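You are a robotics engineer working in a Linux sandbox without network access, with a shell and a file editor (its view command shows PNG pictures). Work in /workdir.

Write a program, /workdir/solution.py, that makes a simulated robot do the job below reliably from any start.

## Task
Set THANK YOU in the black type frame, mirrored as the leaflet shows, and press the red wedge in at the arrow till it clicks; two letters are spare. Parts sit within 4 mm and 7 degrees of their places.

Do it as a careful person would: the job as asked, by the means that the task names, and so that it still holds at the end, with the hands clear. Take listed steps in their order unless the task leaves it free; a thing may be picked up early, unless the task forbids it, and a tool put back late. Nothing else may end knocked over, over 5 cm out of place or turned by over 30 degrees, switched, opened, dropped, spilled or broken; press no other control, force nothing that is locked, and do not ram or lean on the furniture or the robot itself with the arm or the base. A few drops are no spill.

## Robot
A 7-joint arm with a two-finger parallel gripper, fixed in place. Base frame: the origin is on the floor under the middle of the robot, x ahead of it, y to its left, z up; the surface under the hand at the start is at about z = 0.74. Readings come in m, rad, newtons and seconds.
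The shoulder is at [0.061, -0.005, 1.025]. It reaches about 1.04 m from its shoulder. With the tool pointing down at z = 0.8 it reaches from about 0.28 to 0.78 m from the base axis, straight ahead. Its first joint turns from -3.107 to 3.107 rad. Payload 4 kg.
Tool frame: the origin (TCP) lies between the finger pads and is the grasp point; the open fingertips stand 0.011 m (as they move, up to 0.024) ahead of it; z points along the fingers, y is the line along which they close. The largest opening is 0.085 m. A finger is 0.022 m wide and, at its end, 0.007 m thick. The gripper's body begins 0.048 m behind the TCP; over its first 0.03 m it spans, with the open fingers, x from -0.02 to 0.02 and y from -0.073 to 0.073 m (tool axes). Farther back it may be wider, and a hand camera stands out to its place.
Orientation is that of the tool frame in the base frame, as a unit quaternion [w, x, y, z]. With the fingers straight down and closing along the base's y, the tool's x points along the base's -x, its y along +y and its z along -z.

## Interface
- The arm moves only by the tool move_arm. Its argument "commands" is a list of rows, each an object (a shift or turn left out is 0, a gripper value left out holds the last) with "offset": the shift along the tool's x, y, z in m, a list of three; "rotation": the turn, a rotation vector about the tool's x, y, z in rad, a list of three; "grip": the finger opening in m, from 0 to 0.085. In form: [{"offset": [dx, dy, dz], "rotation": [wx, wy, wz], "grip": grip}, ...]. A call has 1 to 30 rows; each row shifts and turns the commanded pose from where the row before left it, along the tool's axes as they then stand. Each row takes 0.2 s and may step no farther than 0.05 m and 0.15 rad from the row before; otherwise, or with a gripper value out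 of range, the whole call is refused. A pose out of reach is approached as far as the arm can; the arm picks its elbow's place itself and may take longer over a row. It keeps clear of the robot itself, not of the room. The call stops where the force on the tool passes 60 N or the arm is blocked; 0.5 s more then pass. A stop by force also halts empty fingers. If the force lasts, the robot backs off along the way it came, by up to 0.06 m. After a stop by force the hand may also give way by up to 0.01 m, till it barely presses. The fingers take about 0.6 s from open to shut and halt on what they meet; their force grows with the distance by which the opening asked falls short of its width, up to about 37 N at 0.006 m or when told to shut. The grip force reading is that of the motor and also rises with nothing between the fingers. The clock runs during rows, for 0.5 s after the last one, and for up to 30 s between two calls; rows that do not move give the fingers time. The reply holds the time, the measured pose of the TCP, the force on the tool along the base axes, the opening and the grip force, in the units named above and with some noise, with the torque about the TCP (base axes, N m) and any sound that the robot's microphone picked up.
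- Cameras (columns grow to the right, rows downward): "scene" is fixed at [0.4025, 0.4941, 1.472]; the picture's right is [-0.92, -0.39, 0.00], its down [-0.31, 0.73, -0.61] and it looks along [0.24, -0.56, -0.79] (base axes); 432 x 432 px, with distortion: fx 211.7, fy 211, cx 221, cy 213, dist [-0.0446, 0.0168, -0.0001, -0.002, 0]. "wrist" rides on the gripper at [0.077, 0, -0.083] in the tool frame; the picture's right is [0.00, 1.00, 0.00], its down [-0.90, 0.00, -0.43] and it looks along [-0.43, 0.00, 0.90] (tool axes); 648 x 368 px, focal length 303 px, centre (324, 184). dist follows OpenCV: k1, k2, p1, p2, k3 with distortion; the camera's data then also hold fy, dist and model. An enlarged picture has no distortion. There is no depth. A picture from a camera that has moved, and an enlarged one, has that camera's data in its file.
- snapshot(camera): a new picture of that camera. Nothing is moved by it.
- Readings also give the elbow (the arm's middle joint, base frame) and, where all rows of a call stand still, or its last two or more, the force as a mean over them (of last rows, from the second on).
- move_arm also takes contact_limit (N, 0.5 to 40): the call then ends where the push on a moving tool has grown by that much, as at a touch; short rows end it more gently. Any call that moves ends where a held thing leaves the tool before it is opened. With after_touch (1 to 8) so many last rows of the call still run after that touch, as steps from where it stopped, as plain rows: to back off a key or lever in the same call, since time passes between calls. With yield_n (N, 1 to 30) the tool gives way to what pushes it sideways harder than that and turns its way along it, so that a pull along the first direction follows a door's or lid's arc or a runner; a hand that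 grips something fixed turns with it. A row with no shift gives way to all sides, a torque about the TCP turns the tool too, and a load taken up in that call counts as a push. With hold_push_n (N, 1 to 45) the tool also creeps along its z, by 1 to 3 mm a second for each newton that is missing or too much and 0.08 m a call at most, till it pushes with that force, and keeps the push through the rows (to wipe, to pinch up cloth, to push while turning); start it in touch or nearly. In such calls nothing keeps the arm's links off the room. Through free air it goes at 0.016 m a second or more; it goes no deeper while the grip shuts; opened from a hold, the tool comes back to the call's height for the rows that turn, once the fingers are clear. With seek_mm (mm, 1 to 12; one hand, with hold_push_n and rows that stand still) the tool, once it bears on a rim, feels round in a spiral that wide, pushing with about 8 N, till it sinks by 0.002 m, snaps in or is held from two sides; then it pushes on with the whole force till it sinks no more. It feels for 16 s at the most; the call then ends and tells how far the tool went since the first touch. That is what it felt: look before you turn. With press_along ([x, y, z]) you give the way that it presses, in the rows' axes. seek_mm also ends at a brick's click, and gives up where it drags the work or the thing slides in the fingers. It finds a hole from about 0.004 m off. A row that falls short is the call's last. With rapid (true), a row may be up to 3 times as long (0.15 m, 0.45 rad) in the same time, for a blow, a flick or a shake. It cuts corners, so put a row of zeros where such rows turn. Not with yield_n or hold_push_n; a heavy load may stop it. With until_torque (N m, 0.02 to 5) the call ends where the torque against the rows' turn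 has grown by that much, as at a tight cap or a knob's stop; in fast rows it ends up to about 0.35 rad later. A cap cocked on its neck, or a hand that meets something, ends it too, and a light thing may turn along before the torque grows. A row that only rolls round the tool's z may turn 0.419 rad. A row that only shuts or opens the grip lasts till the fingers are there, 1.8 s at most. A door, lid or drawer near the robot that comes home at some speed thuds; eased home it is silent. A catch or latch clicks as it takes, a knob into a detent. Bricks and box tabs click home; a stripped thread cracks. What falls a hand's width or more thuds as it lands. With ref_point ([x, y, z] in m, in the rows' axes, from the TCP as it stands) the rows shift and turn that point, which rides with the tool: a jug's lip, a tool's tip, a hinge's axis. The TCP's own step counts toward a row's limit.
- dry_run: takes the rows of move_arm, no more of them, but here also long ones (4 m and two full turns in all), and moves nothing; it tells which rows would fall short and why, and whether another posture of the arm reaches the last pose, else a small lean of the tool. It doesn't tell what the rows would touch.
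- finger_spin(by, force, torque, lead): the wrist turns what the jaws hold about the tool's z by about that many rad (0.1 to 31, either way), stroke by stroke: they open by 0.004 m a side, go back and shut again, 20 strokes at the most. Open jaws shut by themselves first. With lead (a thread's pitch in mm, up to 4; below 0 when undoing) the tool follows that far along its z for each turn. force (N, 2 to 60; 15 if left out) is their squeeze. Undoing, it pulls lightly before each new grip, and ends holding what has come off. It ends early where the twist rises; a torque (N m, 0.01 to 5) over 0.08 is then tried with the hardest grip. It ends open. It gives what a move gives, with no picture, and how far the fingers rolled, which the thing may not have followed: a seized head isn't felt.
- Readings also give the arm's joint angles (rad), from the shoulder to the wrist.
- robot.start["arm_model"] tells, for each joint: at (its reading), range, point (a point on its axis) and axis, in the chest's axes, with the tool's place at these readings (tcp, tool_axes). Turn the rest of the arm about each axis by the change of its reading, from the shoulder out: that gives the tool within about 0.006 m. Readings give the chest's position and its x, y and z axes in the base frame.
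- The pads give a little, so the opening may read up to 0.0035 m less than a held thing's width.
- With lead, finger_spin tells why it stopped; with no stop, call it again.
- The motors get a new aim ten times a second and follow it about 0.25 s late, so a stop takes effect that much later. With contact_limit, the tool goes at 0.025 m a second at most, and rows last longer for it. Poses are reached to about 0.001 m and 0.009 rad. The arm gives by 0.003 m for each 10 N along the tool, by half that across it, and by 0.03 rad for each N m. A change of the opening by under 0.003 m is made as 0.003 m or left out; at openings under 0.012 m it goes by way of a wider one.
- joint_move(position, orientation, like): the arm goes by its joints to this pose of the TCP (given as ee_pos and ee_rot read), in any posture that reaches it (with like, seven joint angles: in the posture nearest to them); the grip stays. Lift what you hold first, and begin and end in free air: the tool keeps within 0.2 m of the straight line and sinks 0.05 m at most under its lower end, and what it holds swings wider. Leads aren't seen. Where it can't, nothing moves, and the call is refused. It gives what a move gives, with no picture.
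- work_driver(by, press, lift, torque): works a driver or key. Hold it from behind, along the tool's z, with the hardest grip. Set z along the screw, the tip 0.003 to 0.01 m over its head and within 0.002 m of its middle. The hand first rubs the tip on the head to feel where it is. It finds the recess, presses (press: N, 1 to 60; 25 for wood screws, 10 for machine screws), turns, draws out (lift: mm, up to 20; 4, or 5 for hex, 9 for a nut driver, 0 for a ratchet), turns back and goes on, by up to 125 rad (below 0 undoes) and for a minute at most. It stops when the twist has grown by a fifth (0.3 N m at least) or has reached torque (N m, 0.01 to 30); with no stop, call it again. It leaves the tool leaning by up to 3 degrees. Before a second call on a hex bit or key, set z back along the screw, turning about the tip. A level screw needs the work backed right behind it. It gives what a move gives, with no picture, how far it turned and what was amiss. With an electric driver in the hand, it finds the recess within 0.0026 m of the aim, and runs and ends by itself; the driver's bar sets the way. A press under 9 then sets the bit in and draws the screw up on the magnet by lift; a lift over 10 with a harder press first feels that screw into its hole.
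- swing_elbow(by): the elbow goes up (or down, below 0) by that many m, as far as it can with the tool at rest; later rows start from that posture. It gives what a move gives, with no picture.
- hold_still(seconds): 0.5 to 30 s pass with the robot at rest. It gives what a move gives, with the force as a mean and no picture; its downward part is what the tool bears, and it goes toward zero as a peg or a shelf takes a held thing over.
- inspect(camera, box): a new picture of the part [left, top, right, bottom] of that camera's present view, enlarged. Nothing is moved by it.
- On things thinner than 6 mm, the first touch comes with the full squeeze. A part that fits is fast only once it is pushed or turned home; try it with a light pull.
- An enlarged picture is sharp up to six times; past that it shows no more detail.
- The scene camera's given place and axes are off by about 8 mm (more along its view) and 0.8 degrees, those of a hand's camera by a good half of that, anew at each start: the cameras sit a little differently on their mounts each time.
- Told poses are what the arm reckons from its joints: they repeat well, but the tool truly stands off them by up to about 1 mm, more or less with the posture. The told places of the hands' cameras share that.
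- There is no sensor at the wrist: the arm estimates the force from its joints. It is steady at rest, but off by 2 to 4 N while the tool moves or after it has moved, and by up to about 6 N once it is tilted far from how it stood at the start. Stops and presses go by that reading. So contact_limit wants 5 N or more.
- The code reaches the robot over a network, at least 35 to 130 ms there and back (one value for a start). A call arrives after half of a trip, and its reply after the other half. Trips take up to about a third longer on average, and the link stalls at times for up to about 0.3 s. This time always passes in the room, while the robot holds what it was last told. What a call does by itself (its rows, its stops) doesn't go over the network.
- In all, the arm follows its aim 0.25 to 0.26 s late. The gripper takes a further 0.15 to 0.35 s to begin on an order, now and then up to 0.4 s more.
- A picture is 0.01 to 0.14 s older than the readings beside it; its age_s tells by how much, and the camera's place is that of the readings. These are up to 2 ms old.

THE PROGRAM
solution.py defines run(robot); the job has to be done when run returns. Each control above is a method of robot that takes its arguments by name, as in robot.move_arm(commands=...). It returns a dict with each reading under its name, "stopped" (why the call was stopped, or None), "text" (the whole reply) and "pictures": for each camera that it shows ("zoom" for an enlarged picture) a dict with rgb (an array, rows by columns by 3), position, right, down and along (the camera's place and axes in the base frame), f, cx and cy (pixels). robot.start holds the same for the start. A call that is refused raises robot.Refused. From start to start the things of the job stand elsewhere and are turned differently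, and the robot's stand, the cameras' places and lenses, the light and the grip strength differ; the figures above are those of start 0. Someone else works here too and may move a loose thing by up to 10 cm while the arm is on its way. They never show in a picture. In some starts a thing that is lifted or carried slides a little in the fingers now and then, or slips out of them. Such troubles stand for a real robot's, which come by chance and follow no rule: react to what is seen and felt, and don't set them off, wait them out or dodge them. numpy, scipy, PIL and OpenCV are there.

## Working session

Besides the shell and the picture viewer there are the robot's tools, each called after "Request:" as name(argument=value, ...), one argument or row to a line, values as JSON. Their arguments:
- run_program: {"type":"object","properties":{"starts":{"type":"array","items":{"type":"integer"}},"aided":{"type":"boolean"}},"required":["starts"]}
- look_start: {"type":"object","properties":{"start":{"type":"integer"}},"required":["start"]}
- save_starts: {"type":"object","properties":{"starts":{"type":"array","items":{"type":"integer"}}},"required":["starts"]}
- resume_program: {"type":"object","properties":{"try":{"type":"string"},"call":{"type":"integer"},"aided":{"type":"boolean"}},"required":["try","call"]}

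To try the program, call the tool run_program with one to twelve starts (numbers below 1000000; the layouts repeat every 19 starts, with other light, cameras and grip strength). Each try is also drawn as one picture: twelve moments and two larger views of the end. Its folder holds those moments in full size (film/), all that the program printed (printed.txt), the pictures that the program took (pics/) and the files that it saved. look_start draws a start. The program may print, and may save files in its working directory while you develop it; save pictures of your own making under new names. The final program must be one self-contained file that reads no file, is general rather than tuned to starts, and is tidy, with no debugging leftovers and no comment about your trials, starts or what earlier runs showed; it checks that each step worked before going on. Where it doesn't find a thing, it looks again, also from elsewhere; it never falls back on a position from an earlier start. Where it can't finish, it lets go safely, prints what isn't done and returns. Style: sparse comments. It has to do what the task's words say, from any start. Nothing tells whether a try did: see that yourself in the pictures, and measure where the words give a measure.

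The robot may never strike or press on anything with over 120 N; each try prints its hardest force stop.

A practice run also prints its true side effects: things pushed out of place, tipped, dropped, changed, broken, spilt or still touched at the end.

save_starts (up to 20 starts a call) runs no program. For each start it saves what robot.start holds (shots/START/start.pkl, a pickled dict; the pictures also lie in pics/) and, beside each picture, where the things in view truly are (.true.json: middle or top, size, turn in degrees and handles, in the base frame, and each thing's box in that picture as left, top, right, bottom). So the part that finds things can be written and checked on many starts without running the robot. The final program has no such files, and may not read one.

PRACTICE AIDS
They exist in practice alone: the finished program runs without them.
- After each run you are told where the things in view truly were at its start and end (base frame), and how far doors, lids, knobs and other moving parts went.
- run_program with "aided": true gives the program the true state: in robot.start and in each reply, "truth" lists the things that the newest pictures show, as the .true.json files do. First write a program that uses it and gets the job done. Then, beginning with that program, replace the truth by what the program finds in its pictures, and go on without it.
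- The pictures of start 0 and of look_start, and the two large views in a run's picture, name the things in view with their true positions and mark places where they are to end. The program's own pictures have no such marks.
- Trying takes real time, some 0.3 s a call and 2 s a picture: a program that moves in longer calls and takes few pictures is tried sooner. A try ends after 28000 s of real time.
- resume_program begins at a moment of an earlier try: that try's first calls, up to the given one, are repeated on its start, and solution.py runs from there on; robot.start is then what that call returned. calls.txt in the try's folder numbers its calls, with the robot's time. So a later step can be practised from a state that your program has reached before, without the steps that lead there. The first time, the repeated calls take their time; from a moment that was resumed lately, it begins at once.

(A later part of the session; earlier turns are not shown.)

```bash
cd /workdir && for d in runs/045_*; do echo "== $(basename $d) calls $(wc -l < $d/calls.txt)"; grep -E "SPOILT|EXC|SECOND|heard|PRINT" $d/log.txt | cut -c1-120; tail -6 $d/log.txt | cut -c1-140; done
```

```text
== 045_start96 calls 499
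[132] SPOILT 0.35 3
[136] look_over SECOND LOOK -> 3 (2.4s)
[216] SPOILT 0.35 6
[220] look_over SECOND LOOK -> 6 (4.0s)
[231] SPOILT 0.35 6
[235] look_over SECOND LOOK -> 6 (3.3s)
[313] SPOILT 0.35 9
[317] look_over SECOND LOOK -> 9 (4.7s)
[402] SPOILT 0.35 12
[406] look_over SECOND LOOK -> 12 (5.4s)
[415] SPOILT 0.35 12
[419] look_over SECOND LOOK -> 12 (6.0s)
[451] SPOILT 0.35 12
[455] look_over SECOND LOOK -> 12 (6.0s)
[486]   !! move_arm  ['heard: snap'] [0.5709, 0.066, 0.8011] [-6.0, -2.4, 23.2]
[491] SPOILT 0.35 13
[495] look_over SECOND LOOK -> 13 (5.5s)
[495] SPOILT 0.05 13
[499] PRINT THANK YOU is set and the wedge has clicked in.
[491] SPOILT 0.35 13
[495] look_over SECOND LOOK -> 13 (5.5s)
[495] SPOILT 0.05 13
[495] review STRAY K@[652.33 114.65 765.57] top[0 0 1] yaw-90 tilt0 s0.74 | STRAY N@[652.27  90.6  765.52] top[0 0 1] yaw90 tilt0 s0.63 | ST
[499] review K | N | A | H | T | ba | he | U | O | Y | he | ba | we (7.5s)
[499] PRINT THANK YOU is set and the wedge has clicked in.
== 045_start97 calls 562
[131] SPOILT 0.35 3
[135] look_over SECOND LOOK -> 3 (2.5s)
[210] SPOILT 0.35 6
[214] look_over SECOND LOOK -> 6 (3.7s)
[225] SPOILT 0.35 6
[229] look_over SECOND LOOK -> 6 (3.2s)
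[327] SPOILT 0.35 9
[331] look_over SECOND LOOK -> 9 (4.1s)
[438] SPOILT 0.35 12
[442] look_over SECOND LOOK -> 12 (5.1s)
[451] SPOILT 0.35 12
[455] look_over SECOND LOOK -> 12 (5.3s)
[481] SPOILT 0.35 12
[485] look_over SECOND LOOK -> 12 (4.9s)
[514] SPOILT 0.35 12
[518] look_over SECOND LOOK -> 12 (5.0s)
[549]   !! move_arm  ['heard: snap'] [0.5711, -0.1352, 0.8012] [-7.0, 3.4, 22.0]
[554] SPOILT 0.35 13
[558] look_over SECOND LOOK -> 13 (5.2s)
[558] SPOILT 0.05 13
[562] PRINT THANK YOU is set and the wedge has clicked in.
[554] SPOILT 0.35 13
[558] look_over SECOND LOOK -> 13 (5.2s)
[558] SPOILT 0.05 13
[558] review STRAY K@[652.24 -85.62 765.49] top[0 0 1] yaw-90 tilt0 s0.66 | STRAY N@[ 652.31 -109.74  765.33] top[0 0 1] yaw90 tilt0 s0.62 |
[562] review K | N | A | H | T | ba | he | U | O | Y | he | ba | we (6.7s)
[562] PRINT THANK YOU is set and the wedge has clicked in.
```

```bash
cd /workdir && cat dev/build.sh && dev/build.sh && wc solution.py && grep -n -i -E "debug|truth|pickle|open\(|imwrite|\.save\(" solution.py; awk 'length>120' solution.py | wc -l; python -c "import ast;ast.parse(open('solution.py').read())"; ls
```

```text
#!/bin/bash
# usage: build.sh [extra dev file]
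cd /workdir; cat src/*.py > dev/core.py
if [ -n "$1" ]; then cat dev/core.py "$@" > solution.py; else cp dev/core.py solution.py; fi
python3 -c "import ast;ast.parse(open('/workdir/solution.py').read())"
 1743 10704 84225 solution.py
0
data
dev
final_candidate_1.py
mont.py
pics
runs
shots
solution.py
src
src_bak_022
src_bak_031
src_bak_036
src_bak_042
start0
v
```

```bash
cd /workdir && sed -n 1,420p solution.py
```

```text
"""Sets THANK YOU in the type frame as the leaflet shows it and locks it with the wedge.

Poses are 4x4 matrices in the base frame. Seen from the arrow's side, the frame's x points to
the right and its y away from the arrow; a part in its place has the same axes.
"""
import contextlib
import copy
import itertools
import re
from collections import namedtuple

import cv2
import numpy as np
from scipy.ndimage import gaussian_filter1d
from scipy.spatial.transform import Rotation

MM = 0.001
EX, EY, EZ = np.eye(3)

TABLE_Z = 0.74
MAT = np.array([400, 160, 5]) * MM          # half sizes
INNER = np.array([61, 52]) * MM
OUTER = np.array([76.8, 67.9]) * MM
ARROW = [(0, -53), (9, -66.3), (-9, -66.3)]
WALL, PLATE, RELIEF = 11 * MM, 5 * MM, 3 * MM
BLOCK = np.array([12, 15, 10]) * MM
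BAR = np.array([60, 7, 8]) * MM
WEDGE = np.array([28, 7, 11]) * MM
LEAFLET, LEAN = 0.21, 0.5                    # half its width, and how far it leans back

ROWS = (("K", "N", "A", "H", "T"), ("heart", "U", "O", "Y", "heart"))
SPARE = ("E", "V")
SAME_UPSIDE_DOWN = ("H", "N", "O", "bar", "wedge")


def arc(radius, y, start, stop):
    return [(radius * np.cos(a), y + radius * np.sin(a)) for a in np.radians(np.linspace(start, stop, 9))]


def mirrored(half):
    return half + [(-x, y) for x, y in half[::-1] if x]


# Outlines of the raised faces in mm: clockwise round the ink, anticlockwise round a hole.
GLYPHS = {
    "T": [mirrored([(8, 11), (8, 7), (2, 7), (2, -11)])],
    "H": [mirrored([(4, 2), (4, 11), (8, 11), (8, -11), (4, -11), (4, -2)])],
    "A": [mirrored([(2.4, 11), (9.1, -11), (5, -11), (3.6, -6.6)]), [(0, 5), (-2.3, -2.4), (2.3, -2.4)]],
    "N": [[(-8, 11), (-4, 11), (-4, -3.2), (3.9, 11), (8, 11), (8, -11), (4, -11), (4, 3.2), (-3.9, -11),
           (-8, -11)]],
    "K": [[(-8.5, 11), (-3.7, 11), (4, 1.6), (4, 11), (8, 11), (8, -11), (4, -11), (4, -4.6), (1.7, -2.2),
           (-4.4, -11), (-8.9, -11), (-1.4, 1.2)]],
    "Y": [mirrored([(0, 3), (4.6, 11), (9, 11), (2, -2), (2, -11)])],
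    "O": [arc(8, 3, 180, 0) + arc(8, -3, 0, -180), arc(4, 3, 0, 180) + arc(4, -3, 180, 360)],
    "U": [[(8, 11)] + arc(8, -3, 0, -180) + [(-8, 11), (-4, 11)] + arc(4, -3, 180, 360) + [(4, 11)]],
    "heart": [mirrored([(0, 5), (1.5, 7.2), (3.5, 8.4), (5.5, 8.5), (7.5, 7.6), (9.1, 5.6), (9.5, 3.6),
                        (8.7, 1), (7.3, -0.8), (2, -5.6), (0, -8.2)])],
    "E": [[(-7, 11), (7.4, 11), (7.4, -11), (-7, -11), (-7, -7), (3.4, -7), (3.4, -2), (-5, -2), (-5, 2),
           (3.4, 2), (3.4, 7), (-7, 7)]],
    "V": [mirrored([(0, -5.2), (5, 11), (9, 11), (2.4, -11)])],
}


class Trouble(Exception):
    """A step did not work out and may be tried again."""


class GivingUp(Exception):
    """The job cannot be finished."""


# ---------------------------------------------------------------- geometry

def pose(R=np.eye(3), p=(0, 0, 0)):
    T = np.eye(4)
    T[:3, :3], T[:3, 3] = R, p
    return T


def turn(v):
    return Rotation.from_rotvec(v).as_matrix()


def rotvec(R):
    return Rotation.from_matrix(R[:3, :3]).as_rotvec()


def inv(T):
    return pose(T[:3, :3].T, -T[:3, :3].T @ T[:3, 3])


def carry(T, points):
    return np.asarray(points) @ T[:3, :3].T + T[:3, 3]


def shifted(T, by):
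    return pose(T[:3, :3], T[:3, 3] + by)


def unit(v):
    return v / np.maximum(np.linalg.norm(v, axis=-1, keepdims=True), 1e-12)


def wrap(angle):
    return (angle + np.pi) % (2 * np.pi) - np.pi


def heading(v):
    return np.arctan2(v[1], v[0])


def apart(A, B):
    """Distance and angle between two poses."""
    return np.linalg.norm(A[:3, 3] - B[:3, 3]), np.linalg.norm(rotvec(A[:3, :3].T @ B[:3, :3]))


Box = namedtuple("Box", "T half")
CORNERS = np.array(list(itertools.product((-1, 1), repeat=3)))


def box(T, x, y, z):
    lo, hi = np.sort([x, y, z]).T
    return Box(T @ pose(p=(lo + hi) / 2), (hi - lo) / 2)


def corners(b):
    return carry(b.T, CORNERS * b.half)


def clearance(first, second):
    """Least separation between two sets of boxes; below zero where they overlap."""
    if not first or not second:
        return np.inf
    A, a = (np.array(v)[:, None] for v in zip(*first))
    B, b = (np.array(v)[None] for v in zip(*second))
    U, V = np.broadcast_arrays(A[..., :3, :3].swapaxes(-1, -2), B[..., :3, :3].swapaxes(-1, -2))
    crossed = np.cross(U[:, :, :, None], V[:, :, None]).reshape(*U.shape[:2], 9, 3)
    axes = unit(np.concatenate([U, V, crossed], 2))

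    def spread(W, half):
        return (abs(axes @ W.swapaxes(-1, -2)) * half[:, :, None]).sum(-1)

    between = abs((axes * (B - A)[:, :, None, :3, 3]).sum(-1))
    gaps = np.where(abs(axes).sum(-1) > 0.5, between - spread(U, a) - spread(V, b), -np.inf)
    return gaps.max(-1).min()


def hidden(eye, points, boxes):
    """Which points lie behind one of the boxes, seen from eye."""
    out = np.zeros(len(points), bool)
    for T, half in boxes:
        start = (eye - T[:3, 3]) @ T[:3, :3]
        ray = (points - eye) @ T[:3, :3] + 1e-12
        t0, t1 = (-half - start) / ray, (half - start) / ray
        enter, leave = np.minimum(t0, t1).max(1), np.maximum(t0, t1).min(1)
        out |= (enter < leave) & (enter < 0.992) & (leave > 0)
    return out


def half_size(kind):
    return {"bar": BAR, "wedge": WEDGE}.get(kind, BLOCK)


def envelope(kind):
    """Middle and half sizes of a part together with its raised letter."""
    middle = RELIEF / 2 * EZ * (kind not in ("bar", "wedge"))
    return middle, half_size(kind) + middle


def solid(kind, T):
    x, y, z = half_size(kind)
    boxes = [box(T, (-x, x), (-y, y), (-z, z))]
    if kind not in ("bar", "wedge"):
        boxes.append(box(T, (-9 * MM, 9 * MM), (-11 * MM, 11 * MM), (z, z + RELIEF)))
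    return boxes


def frame_solid(T):
    (a, b), (A, B) = INNER, OUTER
    return ([box(T, (-A, A), (-B, B), (-PLATE, 0))]
            + [box(T, (s * a, s * A), (-B, B), (0, WALL)) for s in (-1, 1)]
            + [box(T, (-A, A), (s * b, s * B), (0, WALL)) for s in (-1, 1)])


def leaflet_solid(foot, half_width):
    return box(foot @ pose(turn((0.05 - LEAN) * EX)), (-half_width, half_width), (-2 * MM, 0.2), (0, 0.32))


def tip_length(gap):
    """How far the fingertips stand ahead of the TCP."""
    return np.sqrt(0.0571 ** 2 - (gap / 2 - 0.005) ** 2) - 0.0326


def finger_solid(T, gap):
    tip, g = tip_length(gap), gap / 2
    steps = ((0.011, 0.0075, 0, 0.0055), (0.011, 0.0135, 0.0055, 0.039), (0.018, 0.034, 0.039, 0.085))
    return [box(T, (-w, w), (s * g, s * (g + thick)), (tip - far, tip - near))
            for w, thick, near, far in steps for s in (-1, 1)]


def hand_solid(T, gap):
    """Fingers, linkage, wrist, camera, its bracket and the box opposite it."""
    return finger_solid(T, gap) + [box(T, *np.array(b) * MM) for b in (
        ((-20, 20), (-73, 73), (-100, -48)), ((-42, 42), (-46, 46), (-310, -80)),
        ((62, 102), (-16, 16), (-118, -74)), ((30, 85), (-46, 46), (-160, -125)),
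        ((-60, -30), (-20, 20), (-135, -95)))]


# ---------------------------------------------------------------- arm

DOWN = np.diag([1.0, -1.0, -1.0])


def hand(yaw, tilt=0.0, roll=0.0):
    """Tool axes with the camera towards yaw; a positive tilt raises the camera's side."""
    return Rotation.from_euler("ZYX", [yaw, -tilt, roll]).as_matrix() @ DOWN


def hand_angles(T):
    """Yaw, tilt and roll, with the yaw counted so that the last joint never has to wrap."""
    yaw, pitch, roll = Rotation.from_matrix(T[:3, :3] @ DOWN).as_euler("ZYX")
    bearing = heading(T[:3, 3])
    return np.array([bearing + wrap(yaw - bearing), -pitch, roll])


class Arm:
    def __init__(self, robot):
        self.robot = robot
        model = robot.start["arm_model"]
        joints = np.array(model["point"] + [model["tcp"]])[[1, 3, 5, 7]]
        self.shoulder = joints[0] + robot.start["chest position"]
        self.lengths = np.linalg.norm(np.diff(joints, axis=0), axis=1)
        self.clicked = False
        self.note(robot.start)
        self.aim = self.at

    def note(self, reply):
        w, x, y, z = reply["ee_rot"]
        self.at = pose(Rotation.from_quat([x, y, z, w]).as_matrix(), reply["ee_pos"])
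        self.gap = reply["finger_gap"]
        self.reply = reply
        self.clicked |= re.search(r"heard:.*(snap|click)", reply["text"]) is not None

    def posture(self, T):
        """Stretch, the three wrist angles and the elbow's place, with the elbow up."""
        upper, fore, tool = self.lengths
        reach = T[:3, 3] - tool * T[:3, 2] - self.shoulder
        d = np.linalg.norm(reach)
        side = unit(np.cross(EZ, reach))
        lift = np.arccos(np.clip((upper ** 2 + d ** 2 - fore ** 2) / (2 * upper * d), -1, 1))
        elbow = turn(-lift * side) @ reach * upper / d
        forearm = unit(reach - elbow)
        hinge = unit(np.cross(forearm, T[:3, 2]))
        twist = np.arctan2(hinge @ np.cross(forearm, side), hinge @ side)
        spin = np.arctan2(hinge @ T[:3, 0], -hinge @ T[:3, 1])
        return d / (upper + fore), twist, np.arccos(forearm @ T[:3, 2]), spin, self.shoulder + elbow

    def strain(self, T):
        """Near 0 for an easy pose, 1 at the edge of what the arm does well."""
        stretch, twist, bend, spin, elbow = self.posture(T)
        forward = (elbow - self.shoulder)[:2] @ unit(T[:2, 3])
        return max(0, (stretch - 0.9) / 0.088, (0.5 - stretch) / 0.12, (abs(twist) - 1.2) / 0.6,
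                   (bend - 1.6) / 0.35, (0.5 - bend) / 0.25, (abs(spin) - 2.2) / 0.7, (0.16 - forward) / 0.11,
                   (abs(hand_angles(T)[0] - heading(T[:3, 3])) - 2.3) / 0.6)

    def path(self, start, goal, step=0.04):
        a, b = hand_angles(start), hand_angles(goal)
        if start is self.aim:
            spin = self.reply["joint angles"][6]
            if abs(spin) > 2 and (a[0] - heading(start[:3, 3])) * spin < -4:
                a[0] += 2 * np.pi * np.sign(spin)
        shift = goal[:3, 3] - start[:3, 3]
        n = int(max(np.linalg.norm(shift) / step, abs(b - a).sum() / 0.14)) + 1
        return [pose(hand(*(a + (b - a) * t)), start[:3, 3] + shift * t) for t in np.arange(1, n + 1) / n]

    def move(self, *goals, step=0.04, grip=None, pause=0, **options):
        """Goes straight through the goals and tells whether nothing stopped the arm."""
        poses = [self.aim]
        for goal in goals:
            poses += self.path(poses[-1], goal, step)
        poses += poses[-1:] * pause
        rows = [{"offset": S[:3, 3].tolist(), "rotation": rotvec(S).tolist()}
                for S in (inv(A) @ B for A, B in zip(poses, poses[1:]))]
        if grip is not None:
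            rows[0]["grip"] = float(np.clip(grip, 0, 0.085))
        for i in range(0, len(rows), 30):
            self.note(self.robot.move_arm(commands=rows[i:i + 30], **options))
            if self.reply["stopped"]:
                self.aim = self.at
                return False
        self.aim = poses[-1]
        return True

    def go(self, *goals, **options):
        if not self.move(*goals, **options):
            raise Trouble(self.reply["stopped"].split(";")[0])

    def grip(self, gap):
        self.move(grip=gap, pause=5)

    def settle(self, goal, step=0.02):
        """In free air: goes to the goal and takes out what the arm falls short by."""
        self.go(goal, step=step)
        for _ in range(2):
            off, angle = apart(self.at, goal)
            if off < 0.7 * MM and angle < 0.008:
                break
            self.aim = self.at
            self.go(goal)
        if apart(self.at, goal)[0] > 3 * MM:
            raise Trouble("the arm falls short")

    def flipped(self):
        """Whether the shoulder has gone over backwards, which soon leads to the first joint's limit."""
        return abs(self.reply["joint angles"][0] - heading(self.at[:3, 3])) > 2.2 or self.reply["joint angles"][1] < 0

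    def unwind(self):
        """Goes high up, from where the joints can safely return to their usual posture."""
        bearing = heading(self.at[:3, 3])
        high, *lower = (pose(hand(bearing), self.shoulder + turn(bearing * EZ) @ (ahead, 0, up))
                        for ahead, up in ((0.34, 0.08), (0.45, 0), (0.5, -0.05)))
        self.go(shifted(self.aim, 0.1 * EZ), high)
        for T in lower:
            x, y, z, w = Rotation.from_matrix(T[:3, :3]).as_quat()
            stretch, twist, bend, spin, _ = self.posture(T)
            like = [bearing, 0.4, 0, 2 * np.arccos(stretch), -twist, bend, spin]
            with contextlib.suppress(self.robot.Refused):
                self.note(self.robot.joint_move(position=T[:3, 3].tolist(), orientation=[w, x, y, z], like=like))
                self.aim = self.at
                if not self.flipped():
                    return

    def raise_elbow(self):
        low = self.posture(self.at)[4][2] - self.reply["elbow"][2]
        if low > 0.015:
            self.note(self.robot.swing_elbow(by=float(min(low, 0.35))))


# ---------------------------------------------------------------- pictures and edge fitting

LENS = pose(np.array([[0, -0.903, -0.43], [1, 0, 0], [0, -0.43, 0.903]]) / [1, 1.0002, 1.0002],
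            (0.077, 0, -0.083))
OPPONENT = np.array([[1, -1, 0], [0, -0.7, 0.7], [0.17, 0.17, 0.16]]).T


class View:
    def __init__(self, picture, tool, lens, gap, balance):
        self.f, self.centre = picture["f"], np.array([picture["cx"], picture["cy"]])
        self.rgb = picture["rgb"].astype(np.float32)
        if "dist" in picture:
            K = np.array([[self.f, 0, self.centre[0]], [0, self.f, self.centre[1]], [0, 0, 1]])
            self.rgb = cv2.undistort(self.rgb, K, np.array(picture["dist"], float))
        self.size = np.array(self.rgb.shape[1::-1])
        self.tool, self.camera, self.balance = tool, tool @ lens, balance
        self.fingers = hand_solid(tool, gap)[:7]

    @property
    def eye(self):
        return self.camera[:3, 3]

    def project(self, points):
        local = carry(inv(self.camera), points)
        return local[..., :2] / np.maximum(local[..., 2:], 1e-6) * self.f + self.centre

    def sees(self, points, blockers=()):
        pixels = self.project(points)
        seen = ((pixels > 2) & (pixels < self.size - 3)).all(-1)
        seen[seen] = ~hidden(self.eye, points[seen], self.fingers + list(blockers))
        return seen

    def colours(self, points):
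        pixels = self.project(points).astype(np.float32)
        if not pixels.size:
            return np.zeros(points.shape)
        return cv2.remap(self.rgb, pixels.reshape(len(pixels), -1, 2), None, cv2.INTER_LINEAR,
                         borderMode=cv2.BORDER_REPLICATE).reshape(points.shape)

    def tones(self, points):
        """Redness (0 for bare wood), blueness and brightness at these points."""
        r, g, b = np.moveaxis(np.log(self.colours(points) * self.balance + 4), -1, 0)
        return r - g + 0.55 * (b - g), b - g, (r + g + b) / 3

    def covers(self, grid, blockers=()):
        coarse = grid[::3, ::3]
        seen = self.sees(coarse.reshape(-1, 3), blockers).reshape(coarse.shape[:2])
        return seen.repeat(3, 0).repeat(3, 1)[:grid.shape[0], :grid.shape[1]]

    def lift(self, point, z):
        """The point at height z on the line of sight through point."""
        return self.eye + (point - self.eye) * (z - self.eye[2]) / (point[2] - self.eye[2])


def plane(T, half, scale=MM):
    """A grid of points on the plane z = 0 of T, columns along its x and rows along its y."""
    x, y = np.meshgrid(*(np.arange(-round(h / scale), round(h / scale) + 1) * scale for h in half))
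    return carry(T, np.stack([x, y, 0 * x], -1))


# Points on a model's edges; each shows where both of its normals face the camera.
Edges = namedtuple("Edges", "point tangent first second weight")


def edges(lines, spacing=2 * MM):
    rows = []
    for a, b, first, second, weight in lines:
        n = max(1, round(np.linalg.norm(b - a) / spacing))
        rows += [(a + (b - a) * t, unit(b - a), first, second, weight) for t in (np.arange(n) + 0.5) / n]
    return Edges(*map(np.array, zip(*rows)))


def sides(outline):
    """Sides of a clockwise outline in mm, with their outward normals."""
    points = np.c_[outline, np.zeros(len(outline))] * MM
    return [(a, b, unit(np.cross(EZ, b - a))) for a, b in zip(points, np.roll(points, -1, 0))]


def prism_lines(kind):
    x, y, z = half_size(kind) / MM
    profile = [(y, z), (y, -3), (5, -z)] if kind == "wedge" else [(y, z), (y, -z)]
    faces = [[np.roll(v, 1) for v in side] for side in sides(mirrored(profile))]
```

```bash
cd /workdir && sed -n 420,880p solution.py
```

```text
    faces = [[np.roll(v, 1) for v in side] for side in sides(mirrored(profile))]
    end = x * MM * EX
    creases = [(a + s * end, b + s * end, n, s * EX) for a, b, n in faces for s in (-1, 1)]
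    creases += [(a - end, a + end, n, before[2]) for (a, _, n), before in zip(faces, np.roll(faces, 1, 0))]
    lines = [(a, b, s * n, -s * m, 1.0) for a, b, n, m in creases for s in (-1, 1)]
    return lines + [(a, b, n, m, 0.5) for a, b, n, m in creases if n @ m < 0.5]


def relief_lines(outline, base, height):
    """A raised outline ends at its foot where its side shows, else at its top."""
    return [(a + z * EZ, b + z * EZ, EZ, s * n, 1.0)
            for a, b, n in sides(outline) for s, z in ((1, base), (-1, base + height))]


def frame_lines(whole):
    x, y = INNER / MM
    lines = relief_lines([(x, y), (-x, y), (-x, -y), (x, -y)], 0, WALL)
    if whole:
        x, y = OUTER / MM
        lines += [(a + unit(b - a) * 0.015 + WALL * EZ, b - unit(b - a) * 0.015 + WALL * EZ, EZ, -n - EZ / 4, 1.0)
                  for a, b, n in sides([(x, y), (x, -y), (-x, -y), (-x, y)])]
        lines += relief_lines(ARROW, WALL, 0)
    return lines


MODELS = {kind: edges(prism_lines(kind)) for kind in ("block", "bar", "wedge")}
MODELS.update({kind: edges(prism_lines(kind) + [line for outline in outlines
                                                for line in relief_lines(outline, BLOCK[2], RELIEF)])
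               for kind, outlines in GLYPHS.items()})
MODELS.update(floor=edges(frame_lines(False), 4 * MM), frame=edges(frame_lines(True), 4 * MM))

Match = namedtuple("Match", "point normal miss strength weight")


def match_edges(view, kind, T, reach, blockers=()):
    """For each visible model point, the best colour step within reach across its edge."""
    model, R = MODELS[kind], T[:3, :3]
    points = carry(T, model.point)
    back = unit(view.eye - points) @ R
    facing = np.minimum((model.first * back).sum(1), (model.second * back).sum(1))
    use = (facing > np.where(model.weight < 1, 0.15, 0)) & view.sees(points, blockers)
    points, tangent = points[use], model.tangent[use] @ R.T
    normal = unit(np.cross(tangent, points - view.eye))
    across = np.linspace(-1, 1, 41) * reach
    probes = (points[:, None, None] + across[:, None, None] * normal[:, None, None]
              + np.array([[-0.6], [0], [0.6]]) * MM * tangent[:, None, None])
    profile = view.colours(probes).mean(2)
    profile = profile @ OPPONENT / (profile.mean((1, 2))[:, None, None] + 25)
    pixel = np.linalg.norm(T[:3, 3] - view.eye) / view.f
    blur = max(1.5, 0.8 * pixel / (reach / 20))
    slope = np.linalg.norm(gaussian_filter1d(profile, blur, 1, order=1, mode="nearest"), axis=2) * blur * 2.5
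    peak = (slope[:, 1:-1] >= slope[:, :-2]) & (slope[:, 1:-1] > slope[:, 2:])
    i = (peak * slope[:, 1:-1] * np.exp(-(across[1:-1] / reach) ** 2)).argmax(1) + 1
    a, b, c = (slope[np.arange(len(i)), i + k] for k in (-1, 0, 1))
    miss = across[i] + reach / 20 * np.clip(0.5 * (a - c) / (a - 2 * b + c - 1e-9), -0.5, 0.5)
    return Match(points, normal, miss, np.clip(b * peak.any(1) / 0.1, 0, 1), model.weight[use])


def robust_step(J, miss, weight, scale, stiffness, pull):
    """Least squares step with outliers played down, held back by a prior."""
    step = np.zeros(J.shape[1])
    for _ in range(4):
        w = weight / (1 + ((miss - J @ step) / scale) ** 2) / scale ** 2
        step = np.linalg.solve(J.T * w @ J + stiffness, J.T * w @ miss + stiffness @ pull)
    return step


def jacobian(match, pivot):
    return np.c_[match.normal, np.cross(match.point - pivot, match.normal)]


def nudged(T, step):
    return pose(turn(step[3:]) @ T[:3, :3], T[:3, 3] + step[:3])


FREE = (0.01, 0.01, 0.01, 0.2, 0.2, 0.3)
LEVEL = (0.01, 0.01, 0.002, 1e-4, 1e-4, 0.3)
FLAT = (0.01, 0.01, 1e-5, 1e-4, 1e-4, 0.3)
UNROLLED = (0.01, 0.01, 0.01, 1e-4, 0.2, 0.3)
PINCHED = (0.01, 3e-4, 0.01, 5e-4, 0.3, 5e-4)


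def fit(views, kind, T, blockers=(), reaches=(4, 3, 2, 1.2, 1), give=FREE, axes=np.eye(3)):
    """Refines a pose on the edges; also gives the share of the visible edges that were found."""
    start, axes = T, np.kron(np.eye(2), axes)
    stiffness = axes / np.square(give) @ axes.T
    for reach in np.array(reaches) * MM:
        found = Match(*map(np.concatenate, zip(*(match_edges(v, kind, T, reach, blockers) for v in views))))
        if len(found.miss) < 12:
            return start, 0.0
        J, weight = jacobian(found, T[:3, 3]), found.weight * found.strength ** 2
        pull = np.r_[start[:3, 3] - T[:3, 3], rotvec(start[:3, :3] @ T[:3, :3].T)]
        step = robust_step(J, found.miss, weight, reach / 4, stiffness, pull)
        T = nudged(T, step)
    close = np.exp(-((found.miss - J @ step) / (0.4 * MM)) ** 2)
    return T, np.average(close * found.strength, weights=found.weight)


def calibrate(views, frame):
    """The camera's true place on the hand and the frame's pose, from views of its floor at a known height."""
    lens = LENS
    stiffness = np.diag(np.array([0.05, 0.05, 1e-6, 1e-5, 1e-5, 0.5] + [0.02] * 6) ** -2.0)
    for reach in np.array([14, 10, 7, 5, 3, 2, 1.5, 1.5]) * MM:
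        rows = []
        for view in views:
            view.camera = view.tool @ lens
            found = match_edges(view, "floor", frame, reach)
            into_tool = np.kron(np.eye(2), view.tool[:3, :3])
            rows.append((np.c_[jacobian(found, frame[:3, 3]), -jacobian(found, view.eye) @ into_tool],
                         found.miss, found.strength))
        J, miss, weight = map(np.concatenate, zip(*rows))
        step = robust_step(J, miss, weight, reach / 4, stiffness, np.zeros(12))
        frame, lens = nudged(frame, step[:6]), nudged(lens, step[6:])
    return lens, frame, np.median(abs(miss - J @ step))


# ---------------------------------------------------------------- recognition

REDNESS = {"block": (-0.35, 0.15), "bar": (0.04, 0.5), "wedge": (0.45, 9)}
GOOD = 0.42
SQUARE_TURNS = Rotation.create_group("O").as_matrix().round()


def white_balance(rgb):
    """Gains that give the mat its usual green."""
    pixels = rgb.reshape(-1, 3) + 4.0
    green = pixels[(pixels[:, 1] > 1.35 * pixels[:, 0]) & (pixels[:, 1] > 40)]
    if len(green) < 2000:
        return np.ones(3)
    return np.exp([-0.58, 0, -0.16]) / np.median(green / green[:, 1:2], axis=0)


def stencil(outlines, angle, half, scale):
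    """Outlines in mm, turned and drawn on the grid that plane() gives."""
    w, h = (2 * round(v / scale) + 1 for v in half)
    image = np.zeros((4 * h, 4 * w), np.uint8)
    spin = turn(angle * EZ)[:2, :2]
    shapes = [(np.array(o) @ spin.T * MM / scale * 4 + [2 * w - 0.5, 2 * h - 0.5]) for o in outlines]
    cv2.fillPoly(image, [s.round().astype(np.int32) for s in shapes], 255)
    return cv2.resize(image, (w, h), interpolation=cv2.INTER_AREA).astype(np.float32) / 255


def rectangle(half):
    return [(x * half[0] / MM, y * half[1] / MM) for x, y in ((1, 1), (1, -1), (-1, -1), (-1, 1))]


TURNED_GLYPHS = [(kind, a, stencil(outlines, a, (0.016, 0.016), MM)) for kind, outlines in GLYPHS.items()
                 for a in np.radians(np.arange(0, 180 if kind in SAME_UPSIDE_DOWN else 360, 10))]
FACES = {kind: stencil(outlines, 0, (0.011, 0.014), MM / 2) for kind, outlines in GLYPHS.items()}


def ink(view, points):
    return np.clip((view.tones(points)[0] - 0.08) / 0.25, 0, 1).astype(np.float32)


def skin(kind, T, view, blockers):
    """The visible points of a grid over the part's faces."""
    half, points = half_size(kind), []
    for axis, sign in itertools.product(range(3), (-1, 1)):
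        if sign * unit(view.eye - T[:3, 3]) @ T[:3, axis] > 0.25:
            spans = [[sign] if k == axis else np.linspace(-0.75, 0.75, 5) for k in range(3)]
            points += itertools.product(*spans)
    points = carry(T, np.array(points) * half)
    return points[view.sees(points, blockers)]


def faces(view, T):
    return unit(view.eye - T[:3, 3]) @ T[:3, 2] > 0.3


def likeness(views, kind, T, blockers):
    """How well the colours bear out a part in this pose, from 0 to 1."""
    marks = []
    for view in views:
        if kind in GLYPHS:
            grid = plane(T @ pose(p=(0, 0, BLOCK[2] + RELIEF * 0.6)), (0.011, 0.014), MM / 2)
            seen = view.covers(grid, blockers)
            if seen.mean() > 0.6 and faces(view, T):
                a, b = ink(view, grid)[seen], FACES[kind][seen]
                marks.append(max(0, np.mean((a - a.mean()) * (b - b.mean())) / (a.std() * b.std() + 0.01)))
        else:
            red = view.tones(skin(kind, T, view, blockers))[0]
            if len(red) > 10:
                marks.append(np.mean((red > REDNESS[kind][0]) & (red < REDNESS[kind][1])))
    return np.mean(marks) if marks else 0.0


class Part:
    def __init__(self, kind, T, score=0.0):
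        self.kind, self.T, self.score = kind, T, score
        self.slot = None

    @property
    def centre(self):
        return self.T[:3, 3]

    @property
    def solid(self):
        return solid(self.kind, self.T)

    @property
    def top(self):
        return max(corners(b)[:, 2].max() for b in self.solid)


def judge(views, kind, T, blockers, **options):
    T, found = fit(views, kind, T, blockers, **options)
    return Part(kind, T, found * likeness(views, kind, T, blockers))


def apparent(views, part):
    """A letter whose face is turned away looks like a plain block."""
    return "block" if part.kind in GLYPHS and not any(faces(view, part.T) for view in views) else part.kind


def still_there(view, part, blockers, **options):
    return judge([view], apparent([view], part), part.T, blockers, **options).score > 0.3


def best(parts):
    return max(parts, key=lambda part: part.score)


def rise(kind, R):
    """Height of a part's centre over what it rests on."""
    return -min(corners(b)[:, 2].min() for b in solid(kind, pose(R)))


def top_side(R):
    """The axis of a part that points up the most, in its own frame."""
    k = abs(R[2, :3]).argmax()
    return np.eye(3)[k] * np.sign(R[2, k])


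def levelled(R, top):
    """R, turned the least so that its axis top points straight up."""
    return Rotation.align_vectors([EZ], [R[:3, :3] @ top])[0].as_matrix() @ R[:3, :3]


def read_glyph(view, point, ground, blockers):
    grid = plane(pose(p=view.lift(point, ground + 2 * BLOCK[2] + RELIEF)), (0.024, 0.024))
    patch, guesses = ink(view, grid), {}
    for kind, angle, template in TURNED_GLYPHS:
        _, mark, _, (x, y) = cv2.minMaxLoc(cv2.matchTemplate(patch, template, cv2.TM_CCOEFF_NORMED))
        if mark > guesses.get(kind, (-1,))[0]:
            guesses[kind] = mark, kind, pose(turn(angle * EZ), grid[y + 16, x + 16] - (BLOCK[2] + RELIEF) * EZ)
    ranked = sorted(guesses.values(), key=lambda g: -g[0])[:3]
    return best(judge([view], kind, T, blockers, reaches=(2.5, 2, 1.5, 1.2, 1)) for _, kind, T in ranked)


def read_shape(views, kind, point, yaws, ground, blockers):
    """Tries a plain solid lying on each of its faces."""
    lying = {"bar": ((0, 0, 0), (1, 0, 0)), "wedge": ((0, 0, 0), (1, 0, 0), (-1, 0, 0), (2, 0, 0), (0, 1, 0)),
             "block": ((2, 0, 0), (1, 0, 0), (0, 1, 0))}[kind]
    tried = []
    for quarter, yaw in itertools.product(lying, yaws):
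        R = turn(yaw * EZ) @ turn(np.array(quarter) * np.pi / 2)
        T = pose(R, views[0].lift(point, ground + rise(kind, R)))
        tried.append(judge(views, kind, T, blockers, reaches=(7, 5, 3, 2), give=FLAT))
    tried.sort(key=lambda part: -part.score)
    return best(judge(views, kind, part.T, blockers, reaches=(6, 4, 3, 2, 1.2, 1)) for part in tried[:4])


def polish(views, part, blockers):
    """Fits again from tipped and from disturbed poses, for a part that leans on something."""
    def refit(T):
        return judge(views, part.kind, T, blockers, reaches=(6, 4, 3, 2, 1.2, 1))

    part = judge(views, part.kind, part.T, blockers)
    if part.score < 0.7:
        part = best([part] + [refit(part.T @ pose(turn(s * axis))) for axis in np.eye(3) for s in (-0.5, 0.5)])
    for step in np.random.default_rng(0).normal(size=(20, 6)) * ([3 * MM] * 3 + [0.25] * 3):
        if part.score < 0.7:
            part = best([part, refit(nudged(part.T, step))])
    return part


def readings(views, point, ground, kinds, blockers):
    """What an unknown thing at this point might be: a letter, or a plain solid of one of these kinds."""
    letter = polish(views, read_glyph(views[0], point, ground, blockers), blockers)
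    shapes = [read_shape(views, kind, point, np.arange(8) * np.pi / 8, ground, blockers) for kind in kinds]
    return [letter] + [polish(views, part, blockers) for part in shapes + [Part("block", letter.T)]]


def right_way_up(views, part, blockers):
    """Chooses among the turns of a bar, wedge or blank block that look nearly alike."""
    turns = [R for R in SQUARE_TURNS if R[0, 0] == 1]
    if part.kind == "block":
        turns = {tuple(abs(R).ravel()): R for R in SQUARE_TURNS}.values()
    same, *others = (judge(views, part.kind, part.T @ pose(R), blockers, reaches=(3, 2, 1.5, 1, 0.8))
                     for R in (np.eye(3), *turns))
    return best(others) if best(others).score > same.score + 0.02 else same


def blobs(mask, grid, opening, least):
    """Pixels, middle, direction and length of each patch of a mask."""
    kernel = cv2.getStructuringElement(cv2.MORPH_ELLIPSE, (opening, opening))
    count, labels, stats, _ = cv2.connectedComponentsWithStats(
        cv2.morphologyEx(mask.astype(np.uint8), cv2.MORPH_OPEN, kernel))
    for i in range(1, count):
        if stats[i, cv2.CC_STAT_AREA] >= least:
            pixels = labels == i
            points = grid[pixels]
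            axes = np.linalg.eigh(np.cov(points.T))[1]
            lo, hi = np.percentile(points @ axes, [1, 99], axis=0)
            yield pixels, axes @ (lo + hi) / 2, heading(axes[:, 2]), (hi - lo)[2]


def local_mean(values, mask, sigma=25):
    blurred = cv2.GaussianBlur(np.dstack([values * mask, mask]).astype(np.float32), (0, 0), sigma)
    return blurred[..., 0] / (blurred[..., 1] + 1e-6)


def paper_share(views, points):
    """For each point, the share of the views of it in which it looks like white paper."""
    seen, paper = np.array([view.sees(points) for view in views]), []
    for view in views:
        red, blue, bright = view.tones(points)
        paper.append((abs(red) < 0.15) & (blue > -0.13) & (bright > 4))
    return (seen & paper).sum(0) / np.maximum(seen.sum(0), 1)


def spot_frame(view, grid):
    """A first guess at the frame's pose: a grey ring with a red arrow, on a coloured ground."""
    red, blue, _ = view.tones(grid)
    grey = (np.where((abs(red) < 0.22) & (blue > -0.07), 1, -1) * view.covers(grid)).astype(np.float32)
    guesses = []
    for angle in np.radians(np.arange(0, 180, 4)):
        ring, rim = (stencil([rectangle(a), rectangle(b)], angle, (0.124, 0.124), 2 * MM)
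                     for a, b in ((OUTER, INNER), (OUTER + 0.014, OUTER + 0.002)))
        response = cv2.filter2D(grey, -1, (ring / ring.sum() - rim / rim.sum()) / 2, borderType=cv2.BORDER_CONSTANT)
        _, mark, _, (x, y) = cv2.minMaxLoc(response)
        guesses += [(mark, pose(turn(angle * EZ), grid[y, x] - WALL * EZ))]
    mark, T = max(guesses, key=lambda g: g[0])
    arrow = plane(pose(p=(0, -0.061, WALL)), (0.008, 0.006))
    redness, T = max(((np.mean(view.tones(carry(S, arrow))[0] > 0.4), S) for S in (T, T @ pose(turn(np.pi * EZ)))),
                     key=lambda g: g[0])
    return T if mark > 0.55 and redness > 0.1 else None


# ---------------------------------------------------------------- the bench: what lies where

def round_about(T, steps):
    return [shifted(T, (x, y, 0)) for x, y in itertools.product(np.arange(-steps, steps + 1) * 6 * MM, repeat=2)]


class Bench:
    def __init__(self, robot):
        self.robot, self.arm = robot, Arm(robot)
        self.lens, self.balance, self.biases = LENS, np.ones(3), []
        self.frame = None
        self.mat = pose(turn(-np.pi / 2 * EZ), (0.6, 0, TABLE_Z + 2 * MAT[2]))
        self.leaflet = []
        self.parts, self.suspects, self.dismissed = [], [], []
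        self.load = None        # the held part's kind and its pose in the tool frame

    @property
    def level(self):
        return self.mat[2, 3]

    def loose(self, kind):
        return [part for part in self.parts if part.kind == kind and part.slot is None]

    def set_parts(self):
        return [part for part in self.parts if part.slot]

    def things(self, but=None):
        boxes = [b for part in self.parts if part is not but for b in part.solid]
        return boxes + self.leaflet + ([] if self.frame is None else frame_solid(self.frame))

    def furniture(self):
        x, y, z = MAT
        return [box(self.mat, (-x, x), (-y, y), (-2 * z, 0)), box(self.mat, (-1, 1), (-1, 1), (-0.2, -2 * z))]

    def over_frame(self, point):
        return (abs(carry(inv(self.frame), point)[:2]) < OUTER).all()

    def ground(self, point):
        if self.frame is not None and (abs(carry(inv(self.frame), point)[:2]) < INNER).all():
            return self.frame[2, 3]
        return self.level - (0 if (abs(carry(inv(self.mat), point)[:2]) < MAT[:2]).all() else 2 * MAT[2])

    def moving_solid(self, T):
        boxes = hand_solid(T, self.arm.gap)
        return boxes + (solid(self.load[0], T @ self.load[1]) if self.load else [])

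    def above(self, T, boxes, direction=EZ, over=None):
        """T, moved until the boxes that ride with it clear what lies on the mat, and that part however tall."""
        low = min(corners(b)[:, 2].min() for b in boxes)
        height = max(self.level + 0.04, over.top + 0.012 if over else 0)
        return shifted(T, direction / direction[2] * max(0, height - low))

    def clear(self, T):
        return self.above(T, self.moving_solid(T))

    def route(self, goal):
        """Poses that lead to the goal clear of everything and with little strain."""
        arm = self.arm
        start = arm.aim
        obstacles = self.things() + [box(self.mat, (-1, 1), (-1, 1), (-0.2, 0.029))]
        bearing = (heading(start[:3, 3]) + heading(goal[:3, 3])) / 2
        routes = [[goal]]
        for z in max(start[2, 3], goal[2, 3]) + np.array([0.02, 0.08]):
            routes.append([shifted(T, (z - T[2, 3]) * EZ) for T in (start, goal)] + [goal])
        for radius, upright in itertools.product((0.6, 0.52), (False, True)):
            hub = radius * np.array([np.cos(bearing), np.sin(bearing), 0]) + (self.level + 0.17) * EZ
            yaws = [hand_angles(T)[0] - heading(T[:3, 3]) + bearing for T in (start, goal)]
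            axes = [hand(yaw, *(hand_angles(T)[1:] * (not upright))) for yaw, T in zip(yaws, (start, goal))]
            routes.append([pose(R, hub) for R in axes] + [goal])

        def fault(route):
            poses = [T for a, b in zip([start] + route, route) for T in arm.path(a, b)]
            room = min(clearance(self.moving_solid(T), obstacles) for T in poses)
            return max(0, 5 * MM - room) / MM + max(0, max(map(arm.strain, poses)) - 1.1)

        faults = []
        for route in routes:
            faults.append(fault(route))
            if faults[-1] == 0:
                break
        if min(faults) > 5:
            raise Trouble("no free way")
        return routes[int(np.argmin(faults))]

    def travel(self, goal, grip=None):
        arm = self.arm
        for _ in range(2):
            arm.go(*self.route(goal), grip=grip, pause=1)
            arm.raise_elbow()
            off, angle = apart(arm.at, goal)
            if off < 0.006 and angle < 0.04 and not arm.flipped():
                return
            arm.unwind()
        raise Trouble("the arm falls short")

    # ------------------------------------------------------------ looking

    def snap(self, target=None, zoom=1):
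        if zoom == 1:
            picture = self.robot.snapshot(camera="wrist")["pictures"]["wrist"]
        else:
            known = self.robot.start["pictures"]["wrist"]
            size = np.array(known["rgb"].shape[1::-1])
            x, y, z = carry(inv(self.arm.at @ self.lens), target)
            half = size / 2 / zoom
            middle = np.clip(np.array([x, y]) / z * known["f"] + (known["cx"], known["cy"]), half, size - half)
            picture = self.robot.inspect(camera="wrist", box=[*(middle - half).tolist(), *(middle + half).tolist()])
            picture = picture["pictures"]["zoom"]
        axes = Rotation.from_matrix(np.array([picture[k] for k in ("right", "down", "along")]).T)
        told = pose(axes.as_matrix(), picture["position"]) @ inv(LENS)
        self.biases.append(np.r_[(self.arm.at - told)[:3, 3], rotvec(self.arm.at @ inv(told))])
        return picture, told, self.arm.gap

    def develop(self, picture, told, gap):
        """A view placed in the same coordinates as the arm's own readings."""
        return View(picture, nudged(told, np.mean(self.biases[:12], axis=0)), self.lens, gap, self.balance)

    def view(self, target=None, zoom=1):
        return self.develop(*self.snap(target, zoom))

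    def aimed(self, target, distance, R):
```

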